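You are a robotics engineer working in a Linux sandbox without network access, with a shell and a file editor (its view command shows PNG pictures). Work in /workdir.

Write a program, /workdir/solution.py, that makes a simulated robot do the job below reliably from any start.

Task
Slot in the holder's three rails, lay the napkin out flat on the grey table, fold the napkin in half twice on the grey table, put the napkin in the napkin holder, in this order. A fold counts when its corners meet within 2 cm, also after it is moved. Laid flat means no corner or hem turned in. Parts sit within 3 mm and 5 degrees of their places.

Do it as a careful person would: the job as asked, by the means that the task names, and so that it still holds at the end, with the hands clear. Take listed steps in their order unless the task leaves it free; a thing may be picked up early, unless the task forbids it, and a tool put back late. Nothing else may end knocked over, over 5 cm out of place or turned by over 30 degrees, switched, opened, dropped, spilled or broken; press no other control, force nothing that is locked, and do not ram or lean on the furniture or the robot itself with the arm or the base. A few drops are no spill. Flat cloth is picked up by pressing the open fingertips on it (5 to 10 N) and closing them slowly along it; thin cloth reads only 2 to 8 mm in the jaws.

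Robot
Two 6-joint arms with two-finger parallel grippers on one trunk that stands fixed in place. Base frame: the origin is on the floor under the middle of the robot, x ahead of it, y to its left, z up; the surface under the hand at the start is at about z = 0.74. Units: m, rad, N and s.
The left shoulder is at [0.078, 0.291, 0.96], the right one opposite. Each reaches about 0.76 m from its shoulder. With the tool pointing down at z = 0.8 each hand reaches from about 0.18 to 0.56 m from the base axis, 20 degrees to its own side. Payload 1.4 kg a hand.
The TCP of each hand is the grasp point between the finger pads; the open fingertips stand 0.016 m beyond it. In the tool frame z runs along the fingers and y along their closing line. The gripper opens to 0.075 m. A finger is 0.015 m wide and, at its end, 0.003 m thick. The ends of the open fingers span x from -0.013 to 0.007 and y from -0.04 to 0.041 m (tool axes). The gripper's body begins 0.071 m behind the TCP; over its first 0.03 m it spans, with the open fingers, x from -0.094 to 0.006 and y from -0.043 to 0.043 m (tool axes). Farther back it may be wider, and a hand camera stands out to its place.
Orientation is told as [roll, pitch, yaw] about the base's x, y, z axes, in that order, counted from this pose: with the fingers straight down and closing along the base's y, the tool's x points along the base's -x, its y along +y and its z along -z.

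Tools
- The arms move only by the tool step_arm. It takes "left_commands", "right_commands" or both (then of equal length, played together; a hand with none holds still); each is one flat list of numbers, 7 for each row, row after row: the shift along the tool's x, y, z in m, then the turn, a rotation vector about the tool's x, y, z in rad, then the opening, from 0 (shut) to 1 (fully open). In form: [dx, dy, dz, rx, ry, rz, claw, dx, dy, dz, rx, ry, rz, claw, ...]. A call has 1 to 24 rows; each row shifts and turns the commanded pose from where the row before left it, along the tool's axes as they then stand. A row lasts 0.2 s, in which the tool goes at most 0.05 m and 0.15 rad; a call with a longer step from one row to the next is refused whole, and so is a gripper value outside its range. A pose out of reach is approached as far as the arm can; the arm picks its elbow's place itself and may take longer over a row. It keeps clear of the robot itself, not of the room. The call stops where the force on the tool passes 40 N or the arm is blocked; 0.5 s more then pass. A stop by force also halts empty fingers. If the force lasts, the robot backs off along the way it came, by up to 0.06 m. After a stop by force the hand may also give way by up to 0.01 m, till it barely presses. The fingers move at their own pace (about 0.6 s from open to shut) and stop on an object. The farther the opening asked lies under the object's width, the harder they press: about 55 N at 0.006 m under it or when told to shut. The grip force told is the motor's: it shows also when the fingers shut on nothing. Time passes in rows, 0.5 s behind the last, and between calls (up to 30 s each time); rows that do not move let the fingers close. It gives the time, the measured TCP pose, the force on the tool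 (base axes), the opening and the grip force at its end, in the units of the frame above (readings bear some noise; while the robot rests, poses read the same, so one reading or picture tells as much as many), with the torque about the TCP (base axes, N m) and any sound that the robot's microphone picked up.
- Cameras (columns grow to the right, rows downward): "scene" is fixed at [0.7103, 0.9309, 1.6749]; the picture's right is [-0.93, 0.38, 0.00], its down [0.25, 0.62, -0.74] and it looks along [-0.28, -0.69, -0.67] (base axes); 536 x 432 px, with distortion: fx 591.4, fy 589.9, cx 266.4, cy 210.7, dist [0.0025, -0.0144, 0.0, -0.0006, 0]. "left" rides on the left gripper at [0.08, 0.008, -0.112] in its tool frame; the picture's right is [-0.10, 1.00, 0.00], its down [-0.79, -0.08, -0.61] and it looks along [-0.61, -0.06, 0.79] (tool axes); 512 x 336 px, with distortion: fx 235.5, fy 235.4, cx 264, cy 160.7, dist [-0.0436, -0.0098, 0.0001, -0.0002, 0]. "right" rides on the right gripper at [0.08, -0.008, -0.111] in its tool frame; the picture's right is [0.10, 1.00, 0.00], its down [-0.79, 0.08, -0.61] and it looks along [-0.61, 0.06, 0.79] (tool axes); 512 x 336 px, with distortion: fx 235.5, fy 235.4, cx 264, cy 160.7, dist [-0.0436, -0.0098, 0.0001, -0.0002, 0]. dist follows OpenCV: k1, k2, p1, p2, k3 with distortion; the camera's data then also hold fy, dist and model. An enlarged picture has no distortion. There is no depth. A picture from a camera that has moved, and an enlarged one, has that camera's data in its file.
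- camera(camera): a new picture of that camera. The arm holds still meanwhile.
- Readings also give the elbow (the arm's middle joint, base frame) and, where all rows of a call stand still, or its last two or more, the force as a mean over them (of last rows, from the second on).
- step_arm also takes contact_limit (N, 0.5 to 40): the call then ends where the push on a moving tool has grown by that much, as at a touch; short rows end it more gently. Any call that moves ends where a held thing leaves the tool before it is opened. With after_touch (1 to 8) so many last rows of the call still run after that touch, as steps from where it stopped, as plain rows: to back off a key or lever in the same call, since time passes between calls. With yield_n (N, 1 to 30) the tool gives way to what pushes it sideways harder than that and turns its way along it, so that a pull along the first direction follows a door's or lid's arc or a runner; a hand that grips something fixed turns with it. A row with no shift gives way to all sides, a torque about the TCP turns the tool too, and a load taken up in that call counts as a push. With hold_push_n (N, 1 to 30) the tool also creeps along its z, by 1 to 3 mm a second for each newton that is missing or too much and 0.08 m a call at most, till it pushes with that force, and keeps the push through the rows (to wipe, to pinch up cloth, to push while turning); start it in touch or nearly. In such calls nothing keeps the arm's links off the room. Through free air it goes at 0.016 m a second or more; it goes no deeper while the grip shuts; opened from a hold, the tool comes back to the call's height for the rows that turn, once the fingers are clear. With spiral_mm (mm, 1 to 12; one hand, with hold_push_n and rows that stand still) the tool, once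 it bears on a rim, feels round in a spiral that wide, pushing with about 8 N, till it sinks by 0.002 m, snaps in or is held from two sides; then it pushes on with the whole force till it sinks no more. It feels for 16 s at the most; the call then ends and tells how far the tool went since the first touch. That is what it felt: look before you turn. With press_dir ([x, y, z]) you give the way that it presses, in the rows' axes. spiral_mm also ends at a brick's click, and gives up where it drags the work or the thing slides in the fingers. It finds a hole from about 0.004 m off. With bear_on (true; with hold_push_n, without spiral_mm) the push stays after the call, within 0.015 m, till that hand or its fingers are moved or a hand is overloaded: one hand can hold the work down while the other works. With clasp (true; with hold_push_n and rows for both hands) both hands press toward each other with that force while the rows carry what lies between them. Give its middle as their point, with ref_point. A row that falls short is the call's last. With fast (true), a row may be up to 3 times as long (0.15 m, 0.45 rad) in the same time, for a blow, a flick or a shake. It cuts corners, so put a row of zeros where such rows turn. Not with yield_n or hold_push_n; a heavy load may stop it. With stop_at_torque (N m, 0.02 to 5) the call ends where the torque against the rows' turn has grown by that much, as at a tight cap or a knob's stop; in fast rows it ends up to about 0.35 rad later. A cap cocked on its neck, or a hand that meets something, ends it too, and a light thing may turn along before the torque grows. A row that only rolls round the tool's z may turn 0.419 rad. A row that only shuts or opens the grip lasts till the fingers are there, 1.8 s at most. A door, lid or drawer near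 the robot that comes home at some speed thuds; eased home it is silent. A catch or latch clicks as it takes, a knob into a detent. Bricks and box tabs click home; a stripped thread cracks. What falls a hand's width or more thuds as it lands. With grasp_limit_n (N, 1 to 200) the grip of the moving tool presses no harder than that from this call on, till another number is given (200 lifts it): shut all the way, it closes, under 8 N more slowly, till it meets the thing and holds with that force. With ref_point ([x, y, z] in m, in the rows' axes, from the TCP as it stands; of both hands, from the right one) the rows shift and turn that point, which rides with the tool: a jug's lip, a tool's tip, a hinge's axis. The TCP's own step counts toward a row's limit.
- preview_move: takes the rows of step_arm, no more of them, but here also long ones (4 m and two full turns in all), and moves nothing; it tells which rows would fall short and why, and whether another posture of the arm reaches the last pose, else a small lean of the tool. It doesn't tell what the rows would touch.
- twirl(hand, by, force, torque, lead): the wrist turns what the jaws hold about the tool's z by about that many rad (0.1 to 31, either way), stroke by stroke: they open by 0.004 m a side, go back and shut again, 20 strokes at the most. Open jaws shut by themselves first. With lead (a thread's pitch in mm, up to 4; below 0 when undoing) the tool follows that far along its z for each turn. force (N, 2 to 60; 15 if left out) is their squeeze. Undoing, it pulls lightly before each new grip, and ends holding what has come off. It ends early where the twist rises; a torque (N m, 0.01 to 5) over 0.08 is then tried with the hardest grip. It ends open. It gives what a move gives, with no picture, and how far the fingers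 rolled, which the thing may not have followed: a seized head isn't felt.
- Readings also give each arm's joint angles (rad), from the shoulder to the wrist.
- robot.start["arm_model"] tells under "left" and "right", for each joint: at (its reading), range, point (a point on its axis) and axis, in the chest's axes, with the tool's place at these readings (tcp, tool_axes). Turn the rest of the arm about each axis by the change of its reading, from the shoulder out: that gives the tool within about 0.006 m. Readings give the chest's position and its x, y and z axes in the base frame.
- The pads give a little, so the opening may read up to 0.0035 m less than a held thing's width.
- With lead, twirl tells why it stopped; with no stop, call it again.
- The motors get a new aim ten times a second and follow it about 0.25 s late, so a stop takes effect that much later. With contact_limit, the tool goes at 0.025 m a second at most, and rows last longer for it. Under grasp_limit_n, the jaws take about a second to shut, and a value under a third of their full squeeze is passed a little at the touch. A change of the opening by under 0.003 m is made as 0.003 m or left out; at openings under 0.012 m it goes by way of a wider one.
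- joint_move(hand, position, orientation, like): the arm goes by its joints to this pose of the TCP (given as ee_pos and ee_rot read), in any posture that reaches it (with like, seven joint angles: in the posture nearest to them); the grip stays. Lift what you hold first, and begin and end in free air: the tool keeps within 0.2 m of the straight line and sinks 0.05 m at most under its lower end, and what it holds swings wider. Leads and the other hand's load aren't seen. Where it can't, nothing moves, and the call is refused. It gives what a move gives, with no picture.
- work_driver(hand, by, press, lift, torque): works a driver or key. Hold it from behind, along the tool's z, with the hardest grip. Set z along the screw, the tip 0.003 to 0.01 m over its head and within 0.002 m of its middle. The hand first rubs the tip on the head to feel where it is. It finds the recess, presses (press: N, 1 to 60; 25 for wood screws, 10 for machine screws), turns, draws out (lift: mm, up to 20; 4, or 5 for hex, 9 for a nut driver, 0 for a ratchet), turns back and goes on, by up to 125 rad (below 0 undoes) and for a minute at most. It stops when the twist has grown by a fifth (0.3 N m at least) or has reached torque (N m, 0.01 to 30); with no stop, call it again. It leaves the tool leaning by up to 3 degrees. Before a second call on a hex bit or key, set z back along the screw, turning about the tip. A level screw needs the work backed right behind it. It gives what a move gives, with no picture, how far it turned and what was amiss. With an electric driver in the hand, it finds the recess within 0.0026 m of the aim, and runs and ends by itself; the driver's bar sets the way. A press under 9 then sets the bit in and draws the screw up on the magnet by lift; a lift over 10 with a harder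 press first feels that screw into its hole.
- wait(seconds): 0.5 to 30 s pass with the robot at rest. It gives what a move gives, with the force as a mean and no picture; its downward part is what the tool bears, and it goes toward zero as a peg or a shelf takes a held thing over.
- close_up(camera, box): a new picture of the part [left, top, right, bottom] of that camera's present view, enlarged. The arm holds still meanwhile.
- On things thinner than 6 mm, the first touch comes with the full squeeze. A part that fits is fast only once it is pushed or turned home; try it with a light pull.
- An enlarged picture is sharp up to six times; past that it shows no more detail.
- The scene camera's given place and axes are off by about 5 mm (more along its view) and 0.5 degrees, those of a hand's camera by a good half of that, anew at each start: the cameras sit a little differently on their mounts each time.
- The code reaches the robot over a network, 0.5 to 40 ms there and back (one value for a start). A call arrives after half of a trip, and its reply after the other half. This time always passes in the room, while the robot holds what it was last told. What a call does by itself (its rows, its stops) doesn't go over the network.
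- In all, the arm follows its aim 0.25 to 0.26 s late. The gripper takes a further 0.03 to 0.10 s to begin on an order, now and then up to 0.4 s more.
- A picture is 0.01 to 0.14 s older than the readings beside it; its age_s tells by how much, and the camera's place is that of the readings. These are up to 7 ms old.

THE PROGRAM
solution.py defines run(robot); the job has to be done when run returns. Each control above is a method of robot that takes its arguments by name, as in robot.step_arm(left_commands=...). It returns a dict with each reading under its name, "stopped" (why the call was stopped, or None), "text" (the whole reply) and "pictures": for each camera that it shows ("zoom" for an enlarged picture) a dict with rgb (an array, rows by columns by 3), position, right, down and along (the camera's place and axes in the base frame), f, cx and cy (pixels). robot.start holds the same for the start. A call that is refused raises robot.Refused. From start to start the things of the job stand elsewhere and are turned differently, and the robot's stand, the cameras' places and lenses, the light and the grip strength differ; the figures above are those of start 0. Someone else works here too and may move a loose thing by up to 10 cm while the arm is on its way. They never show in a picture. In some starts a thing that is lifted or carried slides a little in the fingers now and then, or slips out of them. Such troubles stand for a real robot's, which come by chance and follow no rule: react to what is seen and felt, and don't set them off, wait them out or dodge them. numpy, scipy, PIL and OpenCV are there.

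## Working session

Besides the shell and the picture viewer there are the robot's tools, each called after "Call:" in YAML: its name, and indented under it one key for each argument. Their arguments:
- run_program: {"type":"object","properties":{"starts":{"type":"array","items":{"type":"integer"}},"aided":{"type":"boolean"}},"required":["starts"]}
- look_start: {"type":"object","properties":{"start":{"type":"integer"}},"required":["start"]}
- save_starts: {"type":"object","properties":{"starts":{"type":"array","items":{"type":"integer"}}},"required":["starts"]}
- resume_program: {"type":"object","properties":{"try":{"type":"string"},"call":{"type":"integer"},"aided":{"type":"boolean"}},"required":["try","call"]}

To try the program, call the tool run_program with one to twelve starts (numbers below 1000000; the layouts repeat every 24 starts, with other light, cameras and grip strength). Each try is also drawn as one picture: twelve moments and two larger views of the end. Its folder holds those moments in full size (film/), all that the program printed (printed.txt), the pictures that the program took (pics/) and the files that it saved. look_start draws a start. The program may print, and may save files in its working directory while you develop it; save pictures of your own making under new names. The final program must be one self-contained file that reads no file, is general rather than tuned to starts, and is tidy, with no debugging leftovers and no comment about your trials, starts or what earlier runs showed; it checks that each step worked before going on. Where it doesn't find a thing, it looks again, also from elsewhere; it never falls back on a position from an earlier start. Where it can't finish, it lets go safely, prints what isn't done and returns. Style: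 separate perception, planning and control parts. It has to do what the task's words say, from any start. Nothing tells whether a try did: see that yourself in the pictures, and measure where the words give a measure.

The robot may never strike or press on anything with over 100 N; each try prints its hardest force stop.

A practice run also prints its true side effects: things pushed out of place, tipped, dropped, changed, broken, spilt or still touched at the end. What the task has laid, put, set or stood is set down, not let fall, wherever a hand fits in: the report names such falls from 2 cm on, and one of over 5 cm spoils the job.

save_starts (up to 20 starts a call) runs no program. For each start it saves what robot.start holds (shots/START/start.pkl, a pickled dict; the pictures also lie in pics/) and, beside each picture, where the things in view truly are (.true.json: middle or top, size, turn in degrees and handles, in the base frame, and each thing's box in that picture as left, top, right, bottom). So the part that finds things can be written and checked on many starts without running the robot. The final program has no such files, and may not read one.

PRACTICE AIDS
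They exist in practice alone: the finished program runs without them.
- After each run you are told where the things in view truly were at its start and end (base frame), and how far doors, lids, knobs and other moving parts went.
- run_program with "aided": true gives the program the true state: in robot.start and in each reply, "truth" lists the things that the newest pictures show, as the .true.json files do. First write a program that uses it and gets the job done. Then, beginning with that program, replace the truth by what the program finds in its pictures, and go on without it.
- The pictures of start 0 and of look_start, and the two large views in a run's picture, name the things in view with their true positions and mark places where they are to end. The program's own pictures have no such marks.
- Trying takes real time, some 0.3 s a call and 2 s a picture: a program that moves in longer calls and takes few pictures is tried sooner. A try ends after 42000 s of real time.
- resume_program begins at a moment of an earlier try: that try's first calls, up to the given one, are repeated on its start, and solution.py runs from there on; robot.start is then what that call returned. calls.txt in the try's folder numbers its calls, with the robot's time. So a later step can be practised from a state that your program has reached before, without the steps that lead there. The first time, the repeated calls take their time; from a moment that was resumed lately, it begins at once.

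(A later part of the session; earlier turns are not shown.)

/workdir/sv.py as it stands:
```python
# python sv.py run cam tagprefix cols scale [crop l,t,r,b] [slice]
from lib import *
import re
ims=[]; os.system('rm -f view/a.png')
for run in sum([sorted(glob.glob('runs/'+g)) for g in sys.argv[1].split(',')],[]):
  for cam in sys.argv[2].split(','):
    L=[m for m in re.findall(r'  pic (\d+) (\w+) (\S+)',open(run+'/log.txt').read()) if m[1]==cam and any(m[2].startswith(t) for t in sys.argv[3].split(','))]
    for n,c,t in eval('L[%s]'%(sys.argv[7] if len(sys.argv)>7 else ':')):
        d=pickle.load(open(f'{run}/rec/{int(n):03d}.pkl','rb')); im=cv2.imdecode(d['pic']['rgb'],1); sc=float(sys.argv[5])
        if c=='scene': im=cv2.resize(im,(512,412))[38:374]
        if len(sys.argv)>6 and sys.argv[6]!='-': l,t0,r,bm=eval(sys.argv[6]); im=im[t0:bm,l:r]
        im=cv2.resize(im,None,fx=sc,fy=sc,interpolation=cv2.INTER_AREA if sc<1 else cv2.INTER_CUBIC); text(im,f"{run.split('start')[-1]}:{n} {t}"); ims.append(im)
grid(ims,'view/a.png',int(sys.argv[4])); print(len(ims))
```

```bash
cd /workdir && cat parts/p60* parts/p70*
```

```text
# =============================================================================
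# Control: the arms
# =============================================================================

class Halt(Exception):
    """A step that cannot be finished."""


class Arm:
    """One arm's readings and commands.

    goal is where the tool is meant to be. The pose that the robot is told, aim, leads it by
    what the joints' friction takes, and by what a wanted push on the work takes."""

    BEHIND = np.array([-10, -27, -13, -16, -15, -18]) * 1e-3
    AHEAD = np.array([10, 20, 15, 13, 15, 18]) * 1e-3
    PLAY = np.array([3.2, 1.1, 0.0, 1.6, 2.5, 3.7]) * 1e-3
    STIFFNESS = np.array([80.0, 80.0, 80.0, 10.0, 10.0, 10.0])

    def __init__(self, name, start):
        self.name, self.side = name, 1 if name == "left" else -1
        chest = Pose(start["chest position"], np.array(start["chest axes"]).T)
        self.told = self.chain = Chain(start["arm_model"][name], chest)
        tool = Pose(start[name + "_ee_pos"], Rotation.from_euler("xyz", start[name + "_ee_rot"]).as_matrix() @ FINGERS_DOWN)
        self.told_mount = self.mount = tool.inverse() @ View(start["pictures"][name]).pose
        self.opening, self.lead = JAW_TRAVEL, np.zeros(6)
        self.read(start)
        self.restart()

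    def read(self, reply):
        self.motors = np.array(reply[self.name + "_joint angles"])[Chain.MOVING]
        self.width = reply[self.name + "_gripper_width"]
        self.squeeze = reply[self.name + "_gripper_force"]

    def read_camera(self, camera):
        """Takes the joint angles from the pose that is told with a picture."""
        tool, slopes = self.told.jacobian(self.motors)
        error = tool.error_to(camera @ self.told_mount.inverse())
        self.motors = self.motors + np.linalg.lstsq(slopes, error, rcond=1e-3)[0]

    def calibrate(self, offsets, mount):
        self.chain = self.told.offset_by(offsets)
        self.mount = self.told_mount.turned(mount[3:]).shifted(mount[:3])
        self.goal = self.chain.forward(self.goal_q)

    @property
    def q(self):
        return self.motors - self.PLAY * np.clip(self.lead / self.AHEAD, -1, 1)

    @property
    def pose(self):
        return self.chain.forward(self.q)

    def restart(self):
        """Takes the command to lie where the arm is."""
        self.aim_q, self.lead, self.push = self.motors, np.zeros(6), np.zeros(3)
        self.stay()

    def stay(self):
        """Makes the place that the arm has got to its goal."""
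        self.goal_q, self.goal = self.q, self.pose

    def advance(self, q, push):
        """Moves the goal on to these joint angles, and gives the aim that brings the arm there."""
        self.lead = np.clip(self.lead + 5 * (q - self.goal_q), self.BEHIND, self.AHEAD)
        (self.goal, slopes), self.goal_q, self.push = self.chain.jacobian(q), q, push
        return q + self.lead + slopes[:3].T @ push / self.STIFFNESS

    def trim(self):
        """The aim that takes out what is left of the error in free air."""
        error = self.goal_q - self.q
        lag = np.clip(self.aim_q - self.q, 1.6 * self.BEHIND, 1.6 * self.AHEAD)
        lead = np.where(error > 0, np.maximum(lag, 0.8 * self.AHEAD), np.minimum(lag, 0.8 * self.BEHIND))
        self.lead = np.where(np.abs(error) > 0.0015, lead, lag - error)
        return self.goal_q + self.lead

    @property
    def tip(self):
        return self.pose @ FINGERTIP

    @property
    def miss(self):
        return self.goal @ FINGERTIP - self.tip


class Way:
    """A waypoint: the tool's pose, the jaws' opening and the force to push with. None keeps the pose or opening."""

    def __init__(self, pose=None, opening=None, push=(0.0, 0.0, 0.0), swing=False):
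        self.pose, self.opening, self.push, self.swing = pose, opening, np.array(push, float), swing


class Rig:
    """The robot's arms and cameras."""

    def __init__(self, robot):
        self.robot = robot
        self.arms = {name: Arm(name, robot.start) for name in HANDS}
        self.left, self.right = self.arms["left"], self.arms["right"]
        self.grey = {name: View(picture).grey for name, picture in robot.start["pictures"].items()}
        self.scene, self.scene_error = View(robot.start["pictures"]["scene"]), Pose()
        self.reply = robot.start

    def other(self, arm):
        return self.left if arm is self.right else self.right

    def read(self, reply):
        self.reply = reply
        for arm in self.arms.values():
            arm.read(reply)

    def look(self, camera, box=None):
        if box is None:
            reply = self.robot.camera(camera=camera)
        else:
            reply = self.robot.close_up(camera=camera, box=[int(v) for v in box])
        picture = reply["pictures"][camera if box is None else "zoom"]
        view = View(picture, self.grey[camera])
        if camera in self.arms:
            arm = self.arms[camera]
            arm.read_camera(view.pose)
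            view.pose = arm.pose @ arm.mount
            view.mark_fingers(arm.pose, arm.width)
        else:
            view.pose = self.scene_error @ view.pose
        for arm in self.arms.values():
            if arm.name != camera:
                view.mark_balls(arm.chain.body(arm.q))
        record(self, camera, picture, reply, view)  #DEV
        return view

    def zoom(self, point, reach, camera="scene", view=None):
        """An enlarged picture of the level square that reaches so far round the point. A hand's camera needs its present view."""
        view = view or self.scene
        pixels = view.project(box_corners(point, (reach, reach, 0.0)))
        low = np.clip(pixels.min(axis=0), 0, view.size - 41)
        return self.look(camera, np.r_[low, np.clip(pixels.max(axis=0), low + 40, view.size - 1)])

    def move(self, *legs, speed=0.035, settle=0.0, free=True, **options):
        """Runs legs, each a dict from arm to Way, the arms in step. speed is in metres a row.

        With settle, it corrects the end till it is that near. A move in free air that falls short
        is tried once more. Tells whether it ran to its end."""
        tracks = {arm: [] for arm in self.arms.values() if any(arm in leg for leg in legs)}
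        for number, leg in enumerate(legs):
            count = max(self.rows_for(arm, way, speed) for arm, way in leg.items())
            parts = np.arange(1, count + 1) / count
            if number == len(legs) - 1 and count > 1:
                parts = np.r_[parts[:-1], 1 - 0.3 / count, 1.0]
            for arm, track in tracks.items():
                track += self.track(arm, leg.get(arm, Way(push=arm.push)), parts)
        ends = {arm: Way(arm.goal, arm.opening) for arm in tracks}
        done = self.play(tracks, **options)
        if free and not done and not self.reply["stopped"]:
            done = self.move(ends, speed=speed, free=False)
        if done and settle:
            self.settle(list(tracks), settle)
        return done

    def go(self, arm, pose=None, opening=None, push=(0.0, 0.0, 0.0), swing=False, **options):
        return self.move({arm: Way(pose, opening, push, swing)}, **options)

    def settle(self, arms, within, tries=3):
        for _ in range(tries):
            off = [arm for arm in arms if norm(arm.miss) > within or arm.goal.gap(arm.pose)[1] > 8 * within]
            if not off:
                return
            self.play({arm: [(arm.trim(), arm.opening)] for arm in off})

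    @staticmethod
    def rows_for(arm, way, speed):
        q = arm.goal_q if way.pose is None else arm.chain.solve(way.pose, None if way.swing else arm.goal_q)[0]
        shift, turn = arm.goal.gap(arm.chain.forward(q))
        turn = max(turn, np.abs(q - arm.goal_q).max() * (1.0 if way.swing else 0.5))
        jaws = 0.0 if way.opening is None else abs(way.opening - arm.opening)
        return int(np.ceil(max(shift / speed, turn / min(0.13, 6 * speed), norm(way.push - arm.push) / 4,
                               jaws / speed if speed < 0.01 else 0.0, 0.5)))

    @staticmethod
    def track(arm, way, parts):
        """The aims and openings of one leg: straight, or by the joints if it is a swing."""
        begin, begin_q, push, opening = arm.goal, arm.goal_q, arm.push, arm.opening
        end = begin if way.pose is None else way.pose
        end_q = arm.chain.solve(end)[0] if way.swing else None
        arm.opening = opening if way.opening is None else float(np.clip(way.opening, 0, JAW_TRAVEL))
        rows = []
        for part in parts:
            if way.swing:
                q = begin_q + part * (end_q - begin_q)
            else:
                q = arm.chain.solve(begin.toward(end, part), arm.goal_q)[0]
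                if part == 1 and norm(arm.chain.forward(q) @ FINGERTIP - end @ FINGERTIP) > .004: log('UNREACHED', arm.name, end.p, arm.chain.forward(q).gap(end))  #DEV
            rows.append((arm.advance(q, push + part * (way.push - push)), opening + part * (arm.opening - opening)))
        return rows

    def play(self, tracks, **options):
        """Sends tracks of (aim, opening) as rows that keep to the robot's limits."""
        rows = {arm: [] for arm in tracks}
        last = {arm: arm.aim_q for arm in tracks}
        for aims in zip(*tracks.values()):
            gaps = [arm.told.forward(last[arm]).gap(arm.told.forward(q)) for arm, (q, _) in zip(tracks, aims)]
            count = int(np.ceil(max(max(shift / 0.047, turn / 0.143, 0.5) for shift, turn in gaps)))
            for arm, (q, opening) in zip(tracks, aims):
                for before, after in zip(np.linspace(last[arm], q, count + 1), np.linspace(last[arm], q, count + 1)[1:]):
                    step = arm.told.forward(before).inverse() @ arm.told.forward(after)
                    rows[arm].append((after, [*step.p, *rotvec(step.R), opening / JAW_TRAVEL]))
                last[arm] = q
        for first in range(0, len(next(iter(rows.values()))), 24):
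            chunks = {arm: rows[arm][first:first + 24] for arm in rows}
            self.read(self.robot.step_arm(**{arm.name + "_commands": [float(v) for _, row in chunk for v in row]
                                             for arm, chunk in chunks.items()}, **options))
            for arm, chunk in chunks.items():
                arm.aim_q = chunk[-1][0]
            trace(self, chunks)  #DEV
            if self.reply["stopped"]:
                for arm in chunks:
                    arm.restart()
                return False
            short = [arm for arm in chunks if arm.name + " hand out of reach" in self.reply["text"]]
            if short:
                for arm in chunks:
                    arm.restart()
                    self.resync(arm)
                return False
        return True

    def resync(self, arm):
        """Sets the robot's command to where the arm is. Tells whether the robot took that."""
        try:
            reply = self.robot.joint_move(hand=arm.name, position=self.reply[arm.name + "_ee_pos"],
                                          orientation=self.reply[arm.name + "_ee_rot"], like=self.reply[arm.name + "_joint angles"])
        except self.robot.Refused:
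            log('  RESYNC refused')  #DEV
            return False
        arm.restart()
        self.read(reply)
        log('  RESYNC', arm.name, ((arm.aim_q - arm.motors) * 1000).round(), self.reply['time_s'], self.reply['text'][:200] if self.reply['stopped'] else '')  #DEV
        return True

    def renew(self, arm):
        """Commands an arm in free air anew, if it rests farther from its goal than friction accounts for."""
        goal = arm.goal
        if (np.abs(arm.goal_q - arm.q) > 1.2 * arm.AHEAD).any() and self.resync(arm):
            self.go(arm, goal, free=False)


# =============================================================================
# The job: looking round
# =============================================================================

class Bench:
    """The robot at the table: gets about, looks, and keeps track of the holder."""

    TRAVEL_Z = TABLE_Z + 0.11

    def __init__(self, robot):
        self.rig = Rig(robot)
        self.arms = list(self.rig.arms.values())
        self.calibration = None
        self.slotted = []

    @property
    def holder(self):
        return self.calibration.holder

    @property
    def keep_out(self):
        """The part of the table's plan beyond the holder, where other pink things stand."""
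        return TABLE_CHART.points(TABLE_Z)[..., 1] > self.holder.p[1] + BASE_HALF

    def travel(self, goals, opening=None, settle=0.0):
        """Takes the arms to these poses, rising clear of the table first. An arm that gets stuck draws off and tries again."""
        for _ in range(3):
            rise = {arm: Way(arm.goal.shifted((self.TRAVEL_Z - arm.tip[2]) * UP)) for arm in goals
                    if arm.tip[2] < self.TRAVEL_Z - 0.03}
            joints = {arm: arm.chain.solve(rise[arm].pose, arm.goal_q)[0] if arm in rise else arm.goal_q for arm in self.arms}
            idle = [arm for arm in self.arms if arm.tip[2] > self.TRAVEL_Z - 0.03 and arm.opening > 0]
            swings = [{arm: Way(pose, opening if arm in goals else None, swing=True) for arm, pose in stage.items()}
                      for stage in plan_route(joints, goals, idle)]
            done = self.rig.move(*([rise] if rise else []), *swings, speed=0.04, free=False)
            if done or all(arm.pose.gap(pose)[0] < 0.03 and arm.pose.gap(pose)[1] < 0.2 for arm, pose in goals.items()):
                break
            log('  STUCK')  #DEV
            for arm in goals:
                room = at_height([0.36, 0.25 * arm.side], max(arm.tip[2], self.TRAVEL_Z))
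                self.rig.go(arm, arm.goal.shifted(0.06 * unit(room - arm.tip)), free=False)
        for arm in goals:
            self.rig.renew(arm)
        if settle:
            self.rig.settle(list(goals), settle)

    def rest(self, arms, place=rest_pose):
        away = {arm: pose for arm, pose in zip(arms, map(place, arms)) if norm(pose.p - arm.pose.p) > 0.03}
        if away:
            self.travel(away)

    def sight_holder(self, arm, view, anew=False):
        """Measures the holder in a hand's picture; anew, it may have been moved. Gives its pose in that picture, or None."""
        guess, score = spot_holder(view, self.holder)
        if score < 0.1:
            return None
        seen, agree, spread = fit_holder(view, guess, np.r_[[0.02] * 3, [0.08] * 3],
                                         rails=[guess @ place for place in self.slotted], pearls=PEARLS if anew else ())
        log(f'  holder {arm.name} score {score:.2f} agree {agree}', len(DEBUG.get('pearls', ())))  #DEV
        if agree < (50 if anew else 90):
            return None
        if anew:
            self.calibration.forget_holder(seen)
        self.calibration.add_holder(arm, view, seen, spread)
        return seen

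    def look_at_holder(self, arm, yaw=0.0):
        """Finds the holder again. Gives a picture of the whole of it, and its pose in that picture."""
        for turn in yaw + np.array([0.0, 0.0, 0.3, -0.3, 0.6]):
            pose = view_pose(arm, self.holder.p - 0.04 * direction(turn), turn, 0.36, 0.55)
            if pose is not None:
                self.travel({arm: pose}, JAW_TRAVEL)
                view, before = self.rig.look(arm.name), self.holder
                seen = self.sight_holder(arm, view, anew=True)
                if seen is not None and norm(self.holder.p - before.p) < 0.025:
                    return view, seen
        raise Halt("the holder was lost from sight")

    def find_holder(self):
        """Finds the holder, and learns from pictures of it where the hands truly are."""
        DEV['tag'] = 'cal'  #DEV
        self.rest(self.arms)
        holder, score = max((spot_holder(self.rig.look(camera)) for camera in ("scene",) + HANDS), key=lambda s: s[1])
        if score < 0.15:
            raise Halt("the holder was not found")
        self.calibration = Calibration(self.arms, holder)
        for arm in (self.rig.right, self.rig.left):
            views = []
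            for turn, height in ((0.0, 0.36), (1.3, 0.34), (0.7, 0.25), (-0.7, 0.25), (-1.4, 0.34)):
                pose = view_pose(arm, self.holder.p, heading(outward(arm, self.holder.p)) + turn * arm.side, height)
                if pose is not None:
                    self.travel({arm: pose})
                    views.append(self.rig.look(arm.name))
                    self.sight_holder(arm, views[-1])
            self.calibration.add_fingertips(arm, views)
            if arm is self.rig.right:
                self.rest([arm])
        log('CAL', (self.calibration.state * 1000).round(0))  #DEV
        self.place_scene_camera()

    def clear_view(self, points):
        """Takes the arms out of the scene camera's view of these points."""
        self.rest(self.arms, lambda arm: out_of_sight(arm, self.rig.scene.pose.p, points))

    def place_scene_camera(self):
        """Learns from the holder where the scene camera truly is."""
        self.clear_view(self.holder @ box_corners(np.zeros(3), (BASE_HALF, BASE_HALF, 0.0)))
        view = self.rig.look("scene")
        guess, score = spot_holder(view, self.holder)
        seen, agree, _ = fit_holder(view, guess, np.r_[[0.02] * 3, [0.009] * 3], reaches=(4, 3, 2))
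        log(f'SCENE score {score:.2f} agree {agree}', (seen.error_to(self.holder) * 1000).round())  #DEV
        if agree > 80 and norm(seen.p - self.holder.p) < 0.05:
            self.rig.scene_error = self.holder @ seen.inverse()

    def sheet_in(self, view, place, half):
        """The napkin as a sheet that is turned most like this place, if it lies as a rectangle of these half sizes; else None."""
        layers = np.prod(SPREAD / half)
        view.mark_hulls(self.holder, POSTS + [rail @ box_corners(np.zeros(3), RAIL_HALF) for rail in self.slotted], 0.0)
        found = measure_sheet(Sight(view, place.p[2] + 0.002 * layers), half, place.yaw, self.keep_out)
        napkin_truth(f'check{layers:.0f}'); fold_truth(f'GAPS{layers:.0f}')  #DEV
        if found is None:
            return None
        sheet, faults = found
        log('SHEET', (sheet.frame.p[:2] * 1000).round(), round(sheet.frame.yaw, 2), (sheet.half * 2000).round(), 'rim', np.sort(faults[np.isfinite(faults)] * 1000)[::-1][:5].round(), 'unseen', np.isnan(faults).sum(), 'place', (place.p[:2] * 1000).round(), round(place.yaw, 2))  #DEV
        if 'judge' in DEV: return Sheet(sheet.frame, half) if DEV['judge'](self, sheet, layers) else None  #DEV
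        neat = np.abs(sheet.half - half - 0.002).max() < (0.006 if layers == 1 else 0.008) and np.isnan(faults).mean() < 0.4
        return Sheet(sheet.frame, half) if neat and not (faults > (0.009 if layers == 1 else 0.018)).any() else None

    def check_sheet(self, place, half):
        """The sheet of these half sizes that the scene camera shows about this place on the table, or None."""
        self.clear_view(Sheet(place, half + 0.02).rim)
        DEV['tag'] = 'z-check'  #DEV
        return self.sheet_in(self.rig.zoom(place.p, half[0] + 0.085), place, half)

    def find_napkin(self, near):
        """Surveys the table round this place, then the holder, and then the table's far end."""
        for place in (near, self.holder.p - [0.05, 0.08, 0.0], near - [0.0, 0.25, 0.0]):
            napkin = self.survey(place)
            if napkin is not None and napkin.found:
                return napkin
        raise Halt("the napkin was not found")

    def survey(self, near):
        """Looks at the napkin from both sides, and again where part of it was not seen."""
        rig, sights, napkin = self.rig, [], None
        goals = {arm: view_pose(arm, near + [0.0, 0.1 * arm.side, 0.0], -arm.side * np.pi / 2, 0.36, 0.5)
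                 for arm in self.arms}
        for _ in range(5):
            goals = {arm: pose for arm, pose in goals.items() if pose is not None}
            if not goals:
                break
            self.travel(goals, JAW_TRAVEL)
            sights += [Sight(rig.look(arm.name)) for arm in goals]
            napkin = Napkin(sights, self.keep_out)
            if not napkin.found or len(napkin.unseen) < 40:
                break
            gap = napkin.unseen[np.linalg.norm(napkin.unseen - napkin.unseen.mean(axis=0), axis=1).argmin()]
            arm = rig.left if gap[1] > 0.05 else rig.right
            self.rest([rig.other(arm)])
            goals = {arm: view_pose(arm, gap, heading(outward(arm, gap)), 0.35)}
        return napkin
```

```bash
cd /workdir && grep -h -E "COMB|FLAT|SHEET|NAPKIN check|GRIPS|AREA" runs/102_start122/log.txt | cut -c1-260; python sv.py '102_start122' scene z-check,z-comb 6 0.62
```

```text
NAPKIN check1 open 0.32 top 0.797 [[494, -100, 741], [538, -131, 757], [489, -286, 741], [357, -78, 741]] sides [139.  56. 163. 246.]
SHEET [ 460. -164.] -0.02 [228. 239.] rim [84. 79. 75. 65. 62.] unseen 0 place [ 424. -126.] 0.0
FLAT False
GRIPS [([0.357, -0.083], 1.1, 0.0), ([0.487, -0.294], 0.7, 0.38)] toward*:32
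NAPKIN check1 open 0.89 top 0.758 [[547, 22, 755], [524, -303, 741], [232, -292, 730], [245, 38, 742]] sides [303. 326. 292. 330.]
SHEET [ 386. -128.] -0.06 [305. 328.] rim [10.  9.  7.  7.  7.] unseen 0 place [ 422. -130.] 0.0
FLAT False
COMB [347. 305. 264. 265. 305. 367.] 0.242 0.534 [False, False]
NAPKIN check1 open 0.84 top 0.755 [[520, 34, 755], [523, -292, 741], [237, -295, 691], [240, 33, 691]] sides [287. 326. 290. 328.]
SHEET [ 382. -128.] -0.01 [280. 331.] rim [6. 6. 6. 6. 5.] unseen 0 place [ 422. -130.] 0.0
FLAT False
GRIPS [([0.243, 0.027], 1.0, 0.0), ([0.238, -0.302], 1.3, 0.0)] toward*:32
NAPKIN check1 open 0.67 top 0.756 [[527, 49, 753], [540, -281, 741], [397, -292, 741], [418, 35, 741]] sides [111. 330. 143. 328.]
SHEET [ 419. -118.] 0.02 [232. 333.] rim [19. 16. 13. 11. 10.] unseen 0 place [ 422. -130.] 0.0
FLAT False
COMB [439. 351. 264. 265. 351. 469.] 0.314 0.528 [False, False]
NAPKIN check1 open 0.85 top 0.753 [[542, 45, 753], [562, -282, 741], [325, -296, 741], [313, 34, 741]] sides [230. 328. 237. 330.]
SHEET [ 410. -125.] 0.04 [284. 333.] rim [4. 4. 4. 3. 3.] unseen 0 place [ 422. -130.] 0.0
FLAT False
GRIPS [([0.544, 0.037], 1.0, 0.16), ([0.553, -0.292], 1.0, 0.0)] towardf*:01
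NAPKIN check1 open 0.84 top 0.756 [[309, 49, 742], [344, -274, 742], [552, -290, 741], [553, 46, 741]] sides [244. 325. 209. 336.]
SHEET [ 414. -121.] 0.01 [280. 335.] rim [17. 10.  8.  7.  6.] unseen 0 place [ 422. -131.] 0.0
FLAT False
COMB [405. 334. 264. 265. 334. 435.] 0.28 0.544 [False, False]
NAPKIN check1 open 0.77 top 0.756 [[235, 40, 736], [239, -293, 741], [506, -290, 741], [486, 42, 741]] sides [251. 333. 267. 333.]
SHEET [ 365. -125.] 0.01 [268. 335.] rim [14. 11. 11. 10.  9.] unseen 0 place [ 422. -131.] 0.0
FLAT False
GRIPS [([0.48, 0.035], 2.2, 0.0), ([0.497, -0.299], 1.3, 0.0)] towardf*:32
22
```

View /workdir/view/a.png

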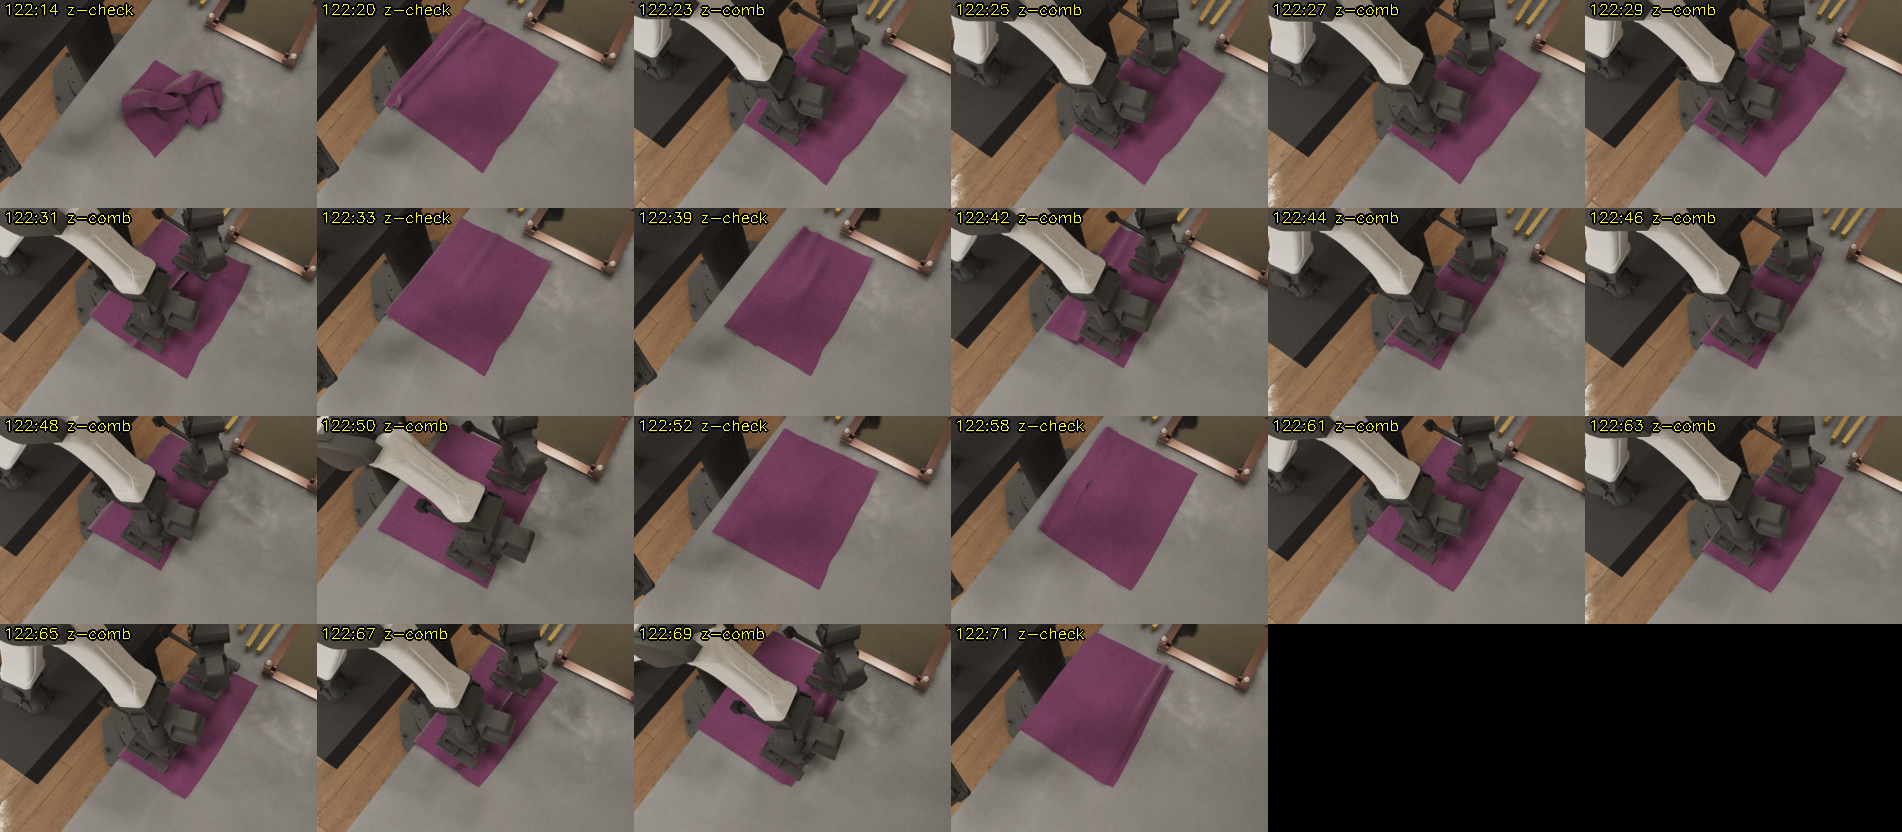

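```bash
cd /workdir && for s in 103 113 114 123; do echo == $s; grep -h -E "COMB|SHEET|NAPKIN check|GRIPS|AREA" runs/102_start$s/log.txt | cut -c1-200 | sed 's/place.*//' | tail -n +3; done; python sv.py '102_start103,102_start113,102_start114,102_start123' scene z-check 7 0.54 - 1:
```

```text
== 103
GRIPS [([0.297, -0.038], 1.3, 0.0), ([0.288, -0.289], 1.4, 0.42)] toward*:3c
NAPKIN check1 open 0.85 top 0.767 [[562, 29, 748], [551, -300, 741], [305, -292, 757], [241, 18, 742]] sides [321. 329. 247. 317.]
SHEET [ 425. -121.] -0.0 [290. 332.] rim [25. 23. 23. 23. 22.] unseen 0 
COMB [402. 296. 190. 191. 296. 422.] 0.284 0.574 [False, False]
NAPKIN check1 open 0.98 top 0.748 [[553, 25, 748], [555, -300, 741], [224, -302, 741], [224, 27, 743]] sides [329. 325. 331. 329.]
SHEET [ 399. -127.] 0.01 [330. 334.] rim [8. 6. 4. 4. 3.] unseen 0 
GRIPS [([0.58, 0.032], 1.3, 0.32), ([0.545, -0.315], 0.8, 0.0)] towardf*:01
NAPKIN check1 open 0.81 top 0.763 [[284, 35, 744], [324, -289, 742], [563, -259, 745], [523, 70, 741]] sides [242. 326. 241. 331.]
SHEET [ 419. -101.] 0.12 [279. 334.] rim [23. 22. 19. 15. 14.] unseen 1 
COMB [414. 302. 190. 191. 302. 440.] 0.284 0.562 [False, False]
NAPKIN check1 open 0.91 top 0.759 [[195, 20, 743], [245, -312, 741], [539, -259, 746], [488, 60, 741]] sides [296. 336. 299. 323.]
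SHEET [ 378. -113.] 0.16 [302. 334.] rim [7. 6. 4. 4. 4.] unseen 0 
GRIPS [([0.47, 0.025], 1.2, 0.0), ([0.533, -0.271], 1.3, 0.0)] towardf*:d2
NAPKIN check1 open 0.71 top 0.772 [[493, 62, 741], [531, -239, 741], [331, -266, 742], [294, 50, 742]] sides [199. 303. 202. 318.]
SHEET [397. -87.] 0.13 [248. 322.] rim [21. 14. 13. 11. 10.] unseen 1 
COMB [415. 302. 190. 191. 302. 445.] 0.276 0.524 [False, False]
== 113
GRIPS [([0.248, -0.171], 1.0, 0.0), ([0.462, -0.288], 1.0, 0.3)] toward*:32
NAPKIN check1 open 0.72 top 0.772 [[450, 93, 748], [519, -232, 741], [211, -284, 745], [279, 8, 741]] sides [191. 332. 312. 300.]
SHEET [346. -95.] 0.21 [307. 330.] rim [36. 26. 13.  7.  2.] unseen 18 
COMB [379. 299. 218. 219. 299. 409.] 0.254 0.498 [False, False]
NAPKIN check1 open 0.97 top 0.748 [[472, 89, 748], [535, -233, 741], [210, -294, 745], [172, 26, 706]] sides [309. 328. 331. 325.]
SHEET [352. -98.] 0.2 [328. 332.] rim [13.  9.  8.  6.  3.] unseen 17 
GRIPS [([0.196, 0.039], 1.2, 0.0), ([0.208, -0.3], 1.8, 0.0)] toward*:32
NAPKIN check1 open 0.76 top 0.772 [[478, 81, 747], [536, -248, 741], [214, -279, 742], [327, -11, 741]] sides [177. 334. 323. 291.]
SHEET [ 369. -103.] 0.17 [307. 331.] rim [30. 22. 13.  8.  6.] unseen 16 
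COMB [391. 305. 218. 219. 305. 421.] 0.266 0.514 [False, False]
NAPKIN check1 open 0.99 top 0.76 [[501, 79, 747], [552, -248, 741], [227, -295, 753], [195, 14, 760]] sides [313. 331. 329. 311.]
SHEET [ 373. -105.] 0.16 [334. 334.] rim [8. 7. 4. 3. 3.] unseen 15 
GRIPS [([0.509, 0.081], 1.1, 0.0), ([0.548, -0.249], 1.2, 0.0)] towardf*:01
NAPKIN check1 open 0.83 top 0.766 [[301, 42, 743], [323, -286, 742], [559, -274, 741], [520, 40, 741]] sides [219. 329. 236. 316.]
SHEET [ 426. -113.] 0.08 [271. 335.] rim [20.  8.  7.  5.  4.] unseen 12 
COMB [409. 313. 218. 219. 313. 439.] 0.284 0.55 [False, False]
== 114
GRIPS [([0.387, -0.044], 1.2, 0.0), ([0.447, -0.307], 0.6, 0.46)] toward*:32
NAPKIN check1 open 0.71 top 0.778 [[444, 73, 778], [536, -210, 741], [225, -274, 734], [292, 47, 742]] sides [158. 300. 318. 328.]
SHEET [358. -87.] 0.28 [300. 332.] rim [126. 112. 102.  98.  85.] unseen 2 
COMB [373. 320. 268. 269. 320. 403.] 0.248 0.506 [False, False]
NAPKIN check1 open 0.77 top 0.771 [[396, 98, 751], [547, -193, 741], [232, -300, 735], [235, 19, 646]] sides [208. 328. 333. 331.]
SHEET [358. -95.] 0.37 [299. 324.] rim [92. 82. 73. 69. 64.] unseen 3 
GRIPS [([0.398, 0.094], 3.2, 0.0), ([0.542, -0.199], 0.8, 0.0)] towardf:01
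NAPKIN check1 open 0.68 top 0.768 [[315, 34, 742], [328, -283, 745], [537, -268, 741], [460, 58, 741]] sides [147. 317. 210. 335.]
SHEET [ 402. -122.] 0.15 [246. 328.] rim [29. 25. 20. 15. 12.] unseen 0 
COMB [401. 334. 267. 268. 334. 431.] 0.276 0.512 [False, False]
NAPKIN check1 open 0.87 top 0.748 [[233, -9, 659], [230, -327, 723], [546, -274, 742], [483, 55, 741]] sides [271. 324. 321. 335.]
SHEET [ 385. -134.] 0.2 [291. 330.] rim [41. 38. 32. 28. 23.] unseen 0 
GRIPS [([0.485, 0.053], 1.0, 0.0), ([0.543, -0.276], 1.0, 0.0)] towardf*:32
NAPKIN check1 open 0.9 top 0.748 [[569, 30, 745], [552, -304, 742], [289, -291, 743], [300, 41, 742]] sides [269. 334. 263. 332.]
SHEET [ 423. -130.] -0.03 [298. 333.] rim [3. 3. 3. 3. 3.] unseen 0 
COMB [381. 324. 267. 268. 324. 403.] 0.272 0.558 [False, False]
NAPKIN check1 open 0.98 top 0.746 [[575, 28, 745], [561, -306, 742], [231, -293, 731], [244, 38, 741]] sides [331. 334. 330. 331.]
SHEET [ 413. -132.] -0.02 [331. 333.] rim [13. 10.  6.  5.  4.] unseen 0 
GRIPS [([0.577, 0.026], 0.9, 0.4), ([0.559, -0.309], 1.0, 0.0)] towardf*:01
== 123
GRIPS [([0.313, 0.032], 1.0, 0.0), ([0.444, -0.19], 1.0, 0.54)] toward*:32
NAPKIN check1 open 0.83 top 0.768 [[573, 11, 741], [530, -317, 741], [273, -289, 741], [335, 38, 741]] sides [240. 331. 259. 333.]
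SHEET [ 410. -129.] -0.12 [288. 325.] rim [21. 16. 14. 11. 10.] unseen 0 
COMB [361. 284. 208. 209. 284. 381.] 0.256 0.552 [False, False]
NAPKIN check1 open 0.88 top 0.748 [[565, 21, 741], [539, -308, 741], [279, -293, 741], [305, 39, 741]] sides [261. 330. 260. 333.]
SHEET [ 406. -126.] -0.06 [294. 327.] rim [6. 6. 6. 5. 5.] unseen 0 
GRIPS [([0.561, 0.021], 1.0, 0.24), ([0.51, -0.308], 4.5, 0.0)] towardf:01
NAPKIN check1 open 0.82 top 0.757 [[335, 44, 741], [344, -286, 742], [562, -300, 741], [568, 38, 741]] sides [233. 330. 218. 338.]
SHEET [ 424. -122.] -0.02 [279. 331.] rim [11.  8.  5.  5.  4.] unseen 0 
COMB [411. 309. 208. 209. 309. 441.] 0.286 0.554 [False, False]
NAPKIN check1 open 0.88 top 0.759 [[237, 36, 741], [242, -297, 741], [528, -299, 741], [546, 35, 741]] sides [309. 333. 286. 334.]
SHEET [ 387. -124.] -0.01 [299. 331.] rim [9. 9. 9. 8. 7.] unseen 0 
GRIPS [([0.541, 0.032], 1.0, 0.16), ([0.513, -0.305], 0.8, 0.0)] towardf*:32
NAPKIN check1 open 0.73 top 0.759 [[513, 52, 741], [520, -284, 741], [333, -296, 742], [363, 32, 742]] sides [151. 336. 187. 329.]
SHEET [ 394. -114.] 0.03 [247. 331.] rim [10.  8.  6.  6.  5.] unseen 0 
COMB [393. 300. 207. 208. 300. 423.] 0.268 0.504 [False, False]
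NAPKIN check1 open 1.0 top 0.745 [[525, 50, 741], [537, -285, 741], [205, -296, 742], [189, 36, 741]] sides [336. 335. 332. 332.]
SHEET [ 363. -118.] 0.04 [334. 331.] rim [4. 3. 3. 2. 2.] unseen 0 
GRIPS [([0.519, 0.046], 0.7, 0.0), ([0.52, -0.293], 1.1, 0.0)] towardf*:01
NAPKIN check1 open 0.84 top 0.757 [[299, 41, 743], [320, -285, 742], [545, -290, 741], [549, 46, 741]] sides [250. 327. 225. 336.]
SHEET [ 406. -116.] 0.01 [283. 332.] rim [6. 5. 4. 4. 3.] unseen 0 
COMB [385. 296. 206. 207. 296. 414.] 0.262 0.534 [False, False]
23
```

View /workdir/view/a.png

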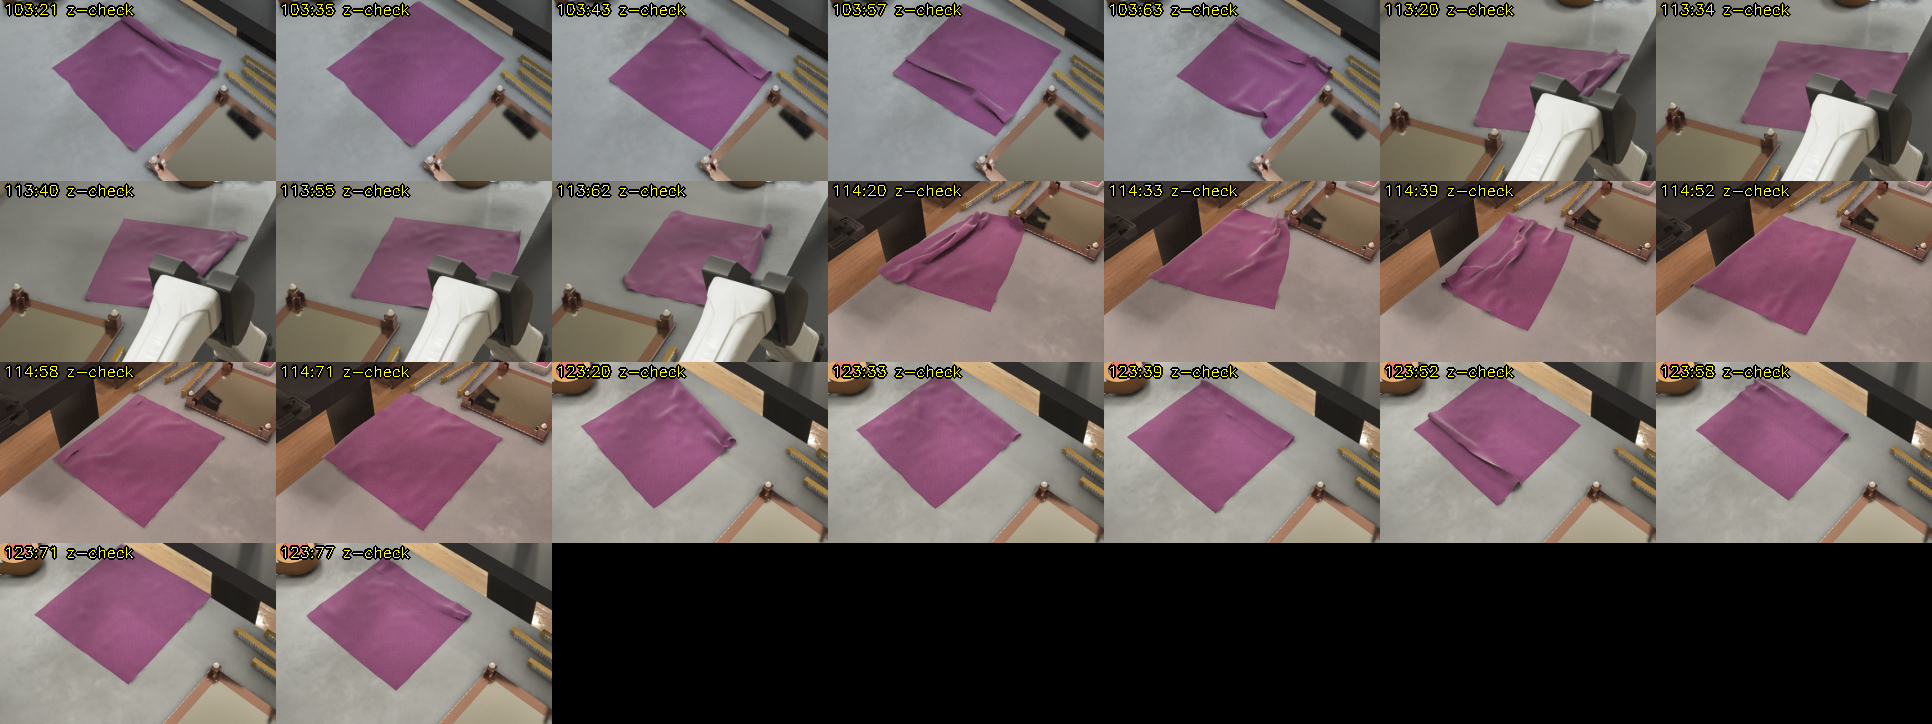

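```bash
cd /workdir && grep -h -E "COMB|NAPKIN|GRIPS|AREA|HANG|stretch|TOW|TAKE|SLIDE|widths|hems" runs/102_start118/log.txt | cut -c1-200 | sed 's/place.*//' ; python sv.py '102_start118' scene z-check,z-hang 6 0.6
```

```text
NAPKIN check1 open 0.31 top 0.8 [[507, -142, 741], [479, -206, 780], [496, -281, 741], [364, -87, 742]] sides [153.  80.  86. 235.]
  hems [(np.float64(2.0), [0.38, -0.09], [0.5, -0.28]), (np.float64(3.7), [0.38, -0.09], [0.35, -0.24]), (np.float64(4.1), [0.58, -0.15], [0.5, -0.28])] 2.0
GRIPS [([0.38, -0.086], 1.1, 0.32), ([0.498, -0.285], 1.0, 0.3)] towardf*:32
  widths {'left': 0.0019, 'right': 0.0024} 0.068
  stretch 0.195 reached 0.192 0.002 0.0024
  stretch 0.210 reached 0.209 0.002 0.0024
  stretch 0.225 reached 0.228 0.002 0.0024
  stretch 0.240 reached 0.242 0.002 0.0024
  stretch 0.255 reached 0.255 0.002 0.0024
  stretch 0.270 reached 0.272 0.002 0.0024
  stretch 0.285 reached 0.284 0.002 0.0024
  stretch 0.300 reached 0.295 0.002 0.0024
  stretch 0.315 reached 0.300 0.002 0.0024
NAPKIN z-hang open 0.23 top 1.097 [[514, -90, 835], [567, -281, 1064], [574, -297, 1042], [552, 27, 1054]] sides [251. 303.  28. 325.]
HANG span 0.296 yaws [-1.6  -1.54]
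NAPKIN check1 open 0.38 top 0.765 [[219, -46, 741], [289, -296, 755], [309, -301, 742], [291, 33, 741]] sides [107. 260.  24. 334.]
  hems [(np.float64(4.9), [0.38, 0.01], [0.33, -0.3]), (np.float64(5.5), [0.38, 0.01], [0.25, -0.3]), (np.float64(5.5), [0.38, 0.01], [0.38, -0.24])] 4.9
GRIPS [([0.382, 0.006], 2.3, 0.0), ([0.332, -0.304], 4.5, 0.0)] towardf:-2
  widths {'left': 0.0022, 'right': 0.0036} 0.068
  stretch 0.290 reached 0.280 0.0022 0.0036
NAPKIN z-hang open 0.17 top 1.095 [[580, -41, 901], [557, -296, 1079], [565, -278, 1055], [581, 20, 976]] sides [ 97. 312.  31. 309.]
HANG span 0.276 yaws [-1.67  1.57]
NAPKIN check1 open 0.29 top 0.782 [[393, -45, 749], [315, -298, 760], [285, -278, 742], [299, 39, 741]] sides [126. 265.  40. 317.]
  hems [(np.float64(4.3), [0.41, -0.05], [0.35, -0.23]), (np.float64(5.5), [0.41, -0.05], [0.26, -0.28]), (np.float64(5.7), [0.41, -0.05], [0.26, -0.2])] 4.3
GRIPS [([0.408, -0.046], 1.1, 0.0), ([0.354, -0.232], 4.5, 0.0)] towardf:0-
  widths {'left': 0.0019, 'right': 0.0035} 0.068
  stretch 0.195 reached 0.183 0.0019 0.0034
NAPKIN z-hang open 0.16 top 1.1 [[573, -26, 1038], [618, -247, 1078], [561, -281, 1072], [548, -113, 874]] sides [187. 229.  67. 260.]
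HANG span 0.179 yaws [-1.58  1.57]
NAPKIN check1 open 0.28 top 0.797 [[285, -26, 741], [334, -280, 741], [296, -280, 747], [423, -191, 741]] sides [215. 259.  38. 155.]
  hems [(np.float64(3.1), [0.44, -0.18], [0.31, -0.31]), (np.float64(3.5), [0.44, -0.18], [0.26, -0.29]), (np.float64(4.6), [0.36, -0.05], [0.44, -0.18])] 4.6
SLIDE ('right', array([ 0.324, -0.082,  0.74 ]), array([ 0.27, -0.  ,  0.74]), 0.79)
NAPKIN check1 open 0.29 top 0.792 [[202, 14, 741], [346, -219, 741], [313, -223, 749], [404, -85, 741]] sides [225. 274.  34. 165.]
  hems [(np.float64(3.4), [0.42, -0.08], [0.28, -0.25]), (np.float64(3.5), [0.42, -0.08], [0.35, -0.22]), (np.float64(3.8), [0.42, -0.08], [0.33, -0.25])] 3.4
GRIPS [([0.419, -0.081], 1.3, 0.0), ([0.284, -0.247], 2.1, 0.4)] towardf*:3c
  widths {'left': 0.002, 'right': 0.0016} 0.068
  stretch 0.195 reached 0.194 0.002 0.0016
  stretch 0.210 reached 0.210 0.002 0.0016
  stretch 0.225 reached 0.227 0.002 0.0016
  stretch 0.240 reached 0.241 0.002 0.0016
  stretch 0.255 reached 0.254 0.002 0.0016
  stretch 0.270 reached 0.270 0.002 0.0016
  stretch 0.285 reached 0.280 0.002 0.0016
  stretch 0.300 reached 0.291 0.002 0.0016
  stretch 0.315 reached 0.295 0.002 0.0016
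NAPKIN z-hang open 0.14 top 1.117 [[536, -98, 847], [598, -153, 1093], [578, -216, 1103], [573, 27, 1097]] sides [282. 260.  67. 243.]
HANG span 0.291 yaws [-1.56  1.84]
NAPKIN check1 open 0.27 top 0.787 [[415, -51, 741], [269, -103, 760], [332, -206, 756], [321, 9, 741]] sides [112. 156. 121. 216.]
  hems [(np.float64(3.0), [0.43, -0.06], [0.34, -0.26]), (np.float64(3.1), [0.32, 0.0], [0.34, -0.26]), (np.float64(4.5), [0.25, -0.02], [0.34, -0.26])] 5.7
SLIDE ('right', array([ 0.32 , -0.052,  0.74 ]), array([ 0.294, -0.018,  0.74 ]), 0.44)
10
```

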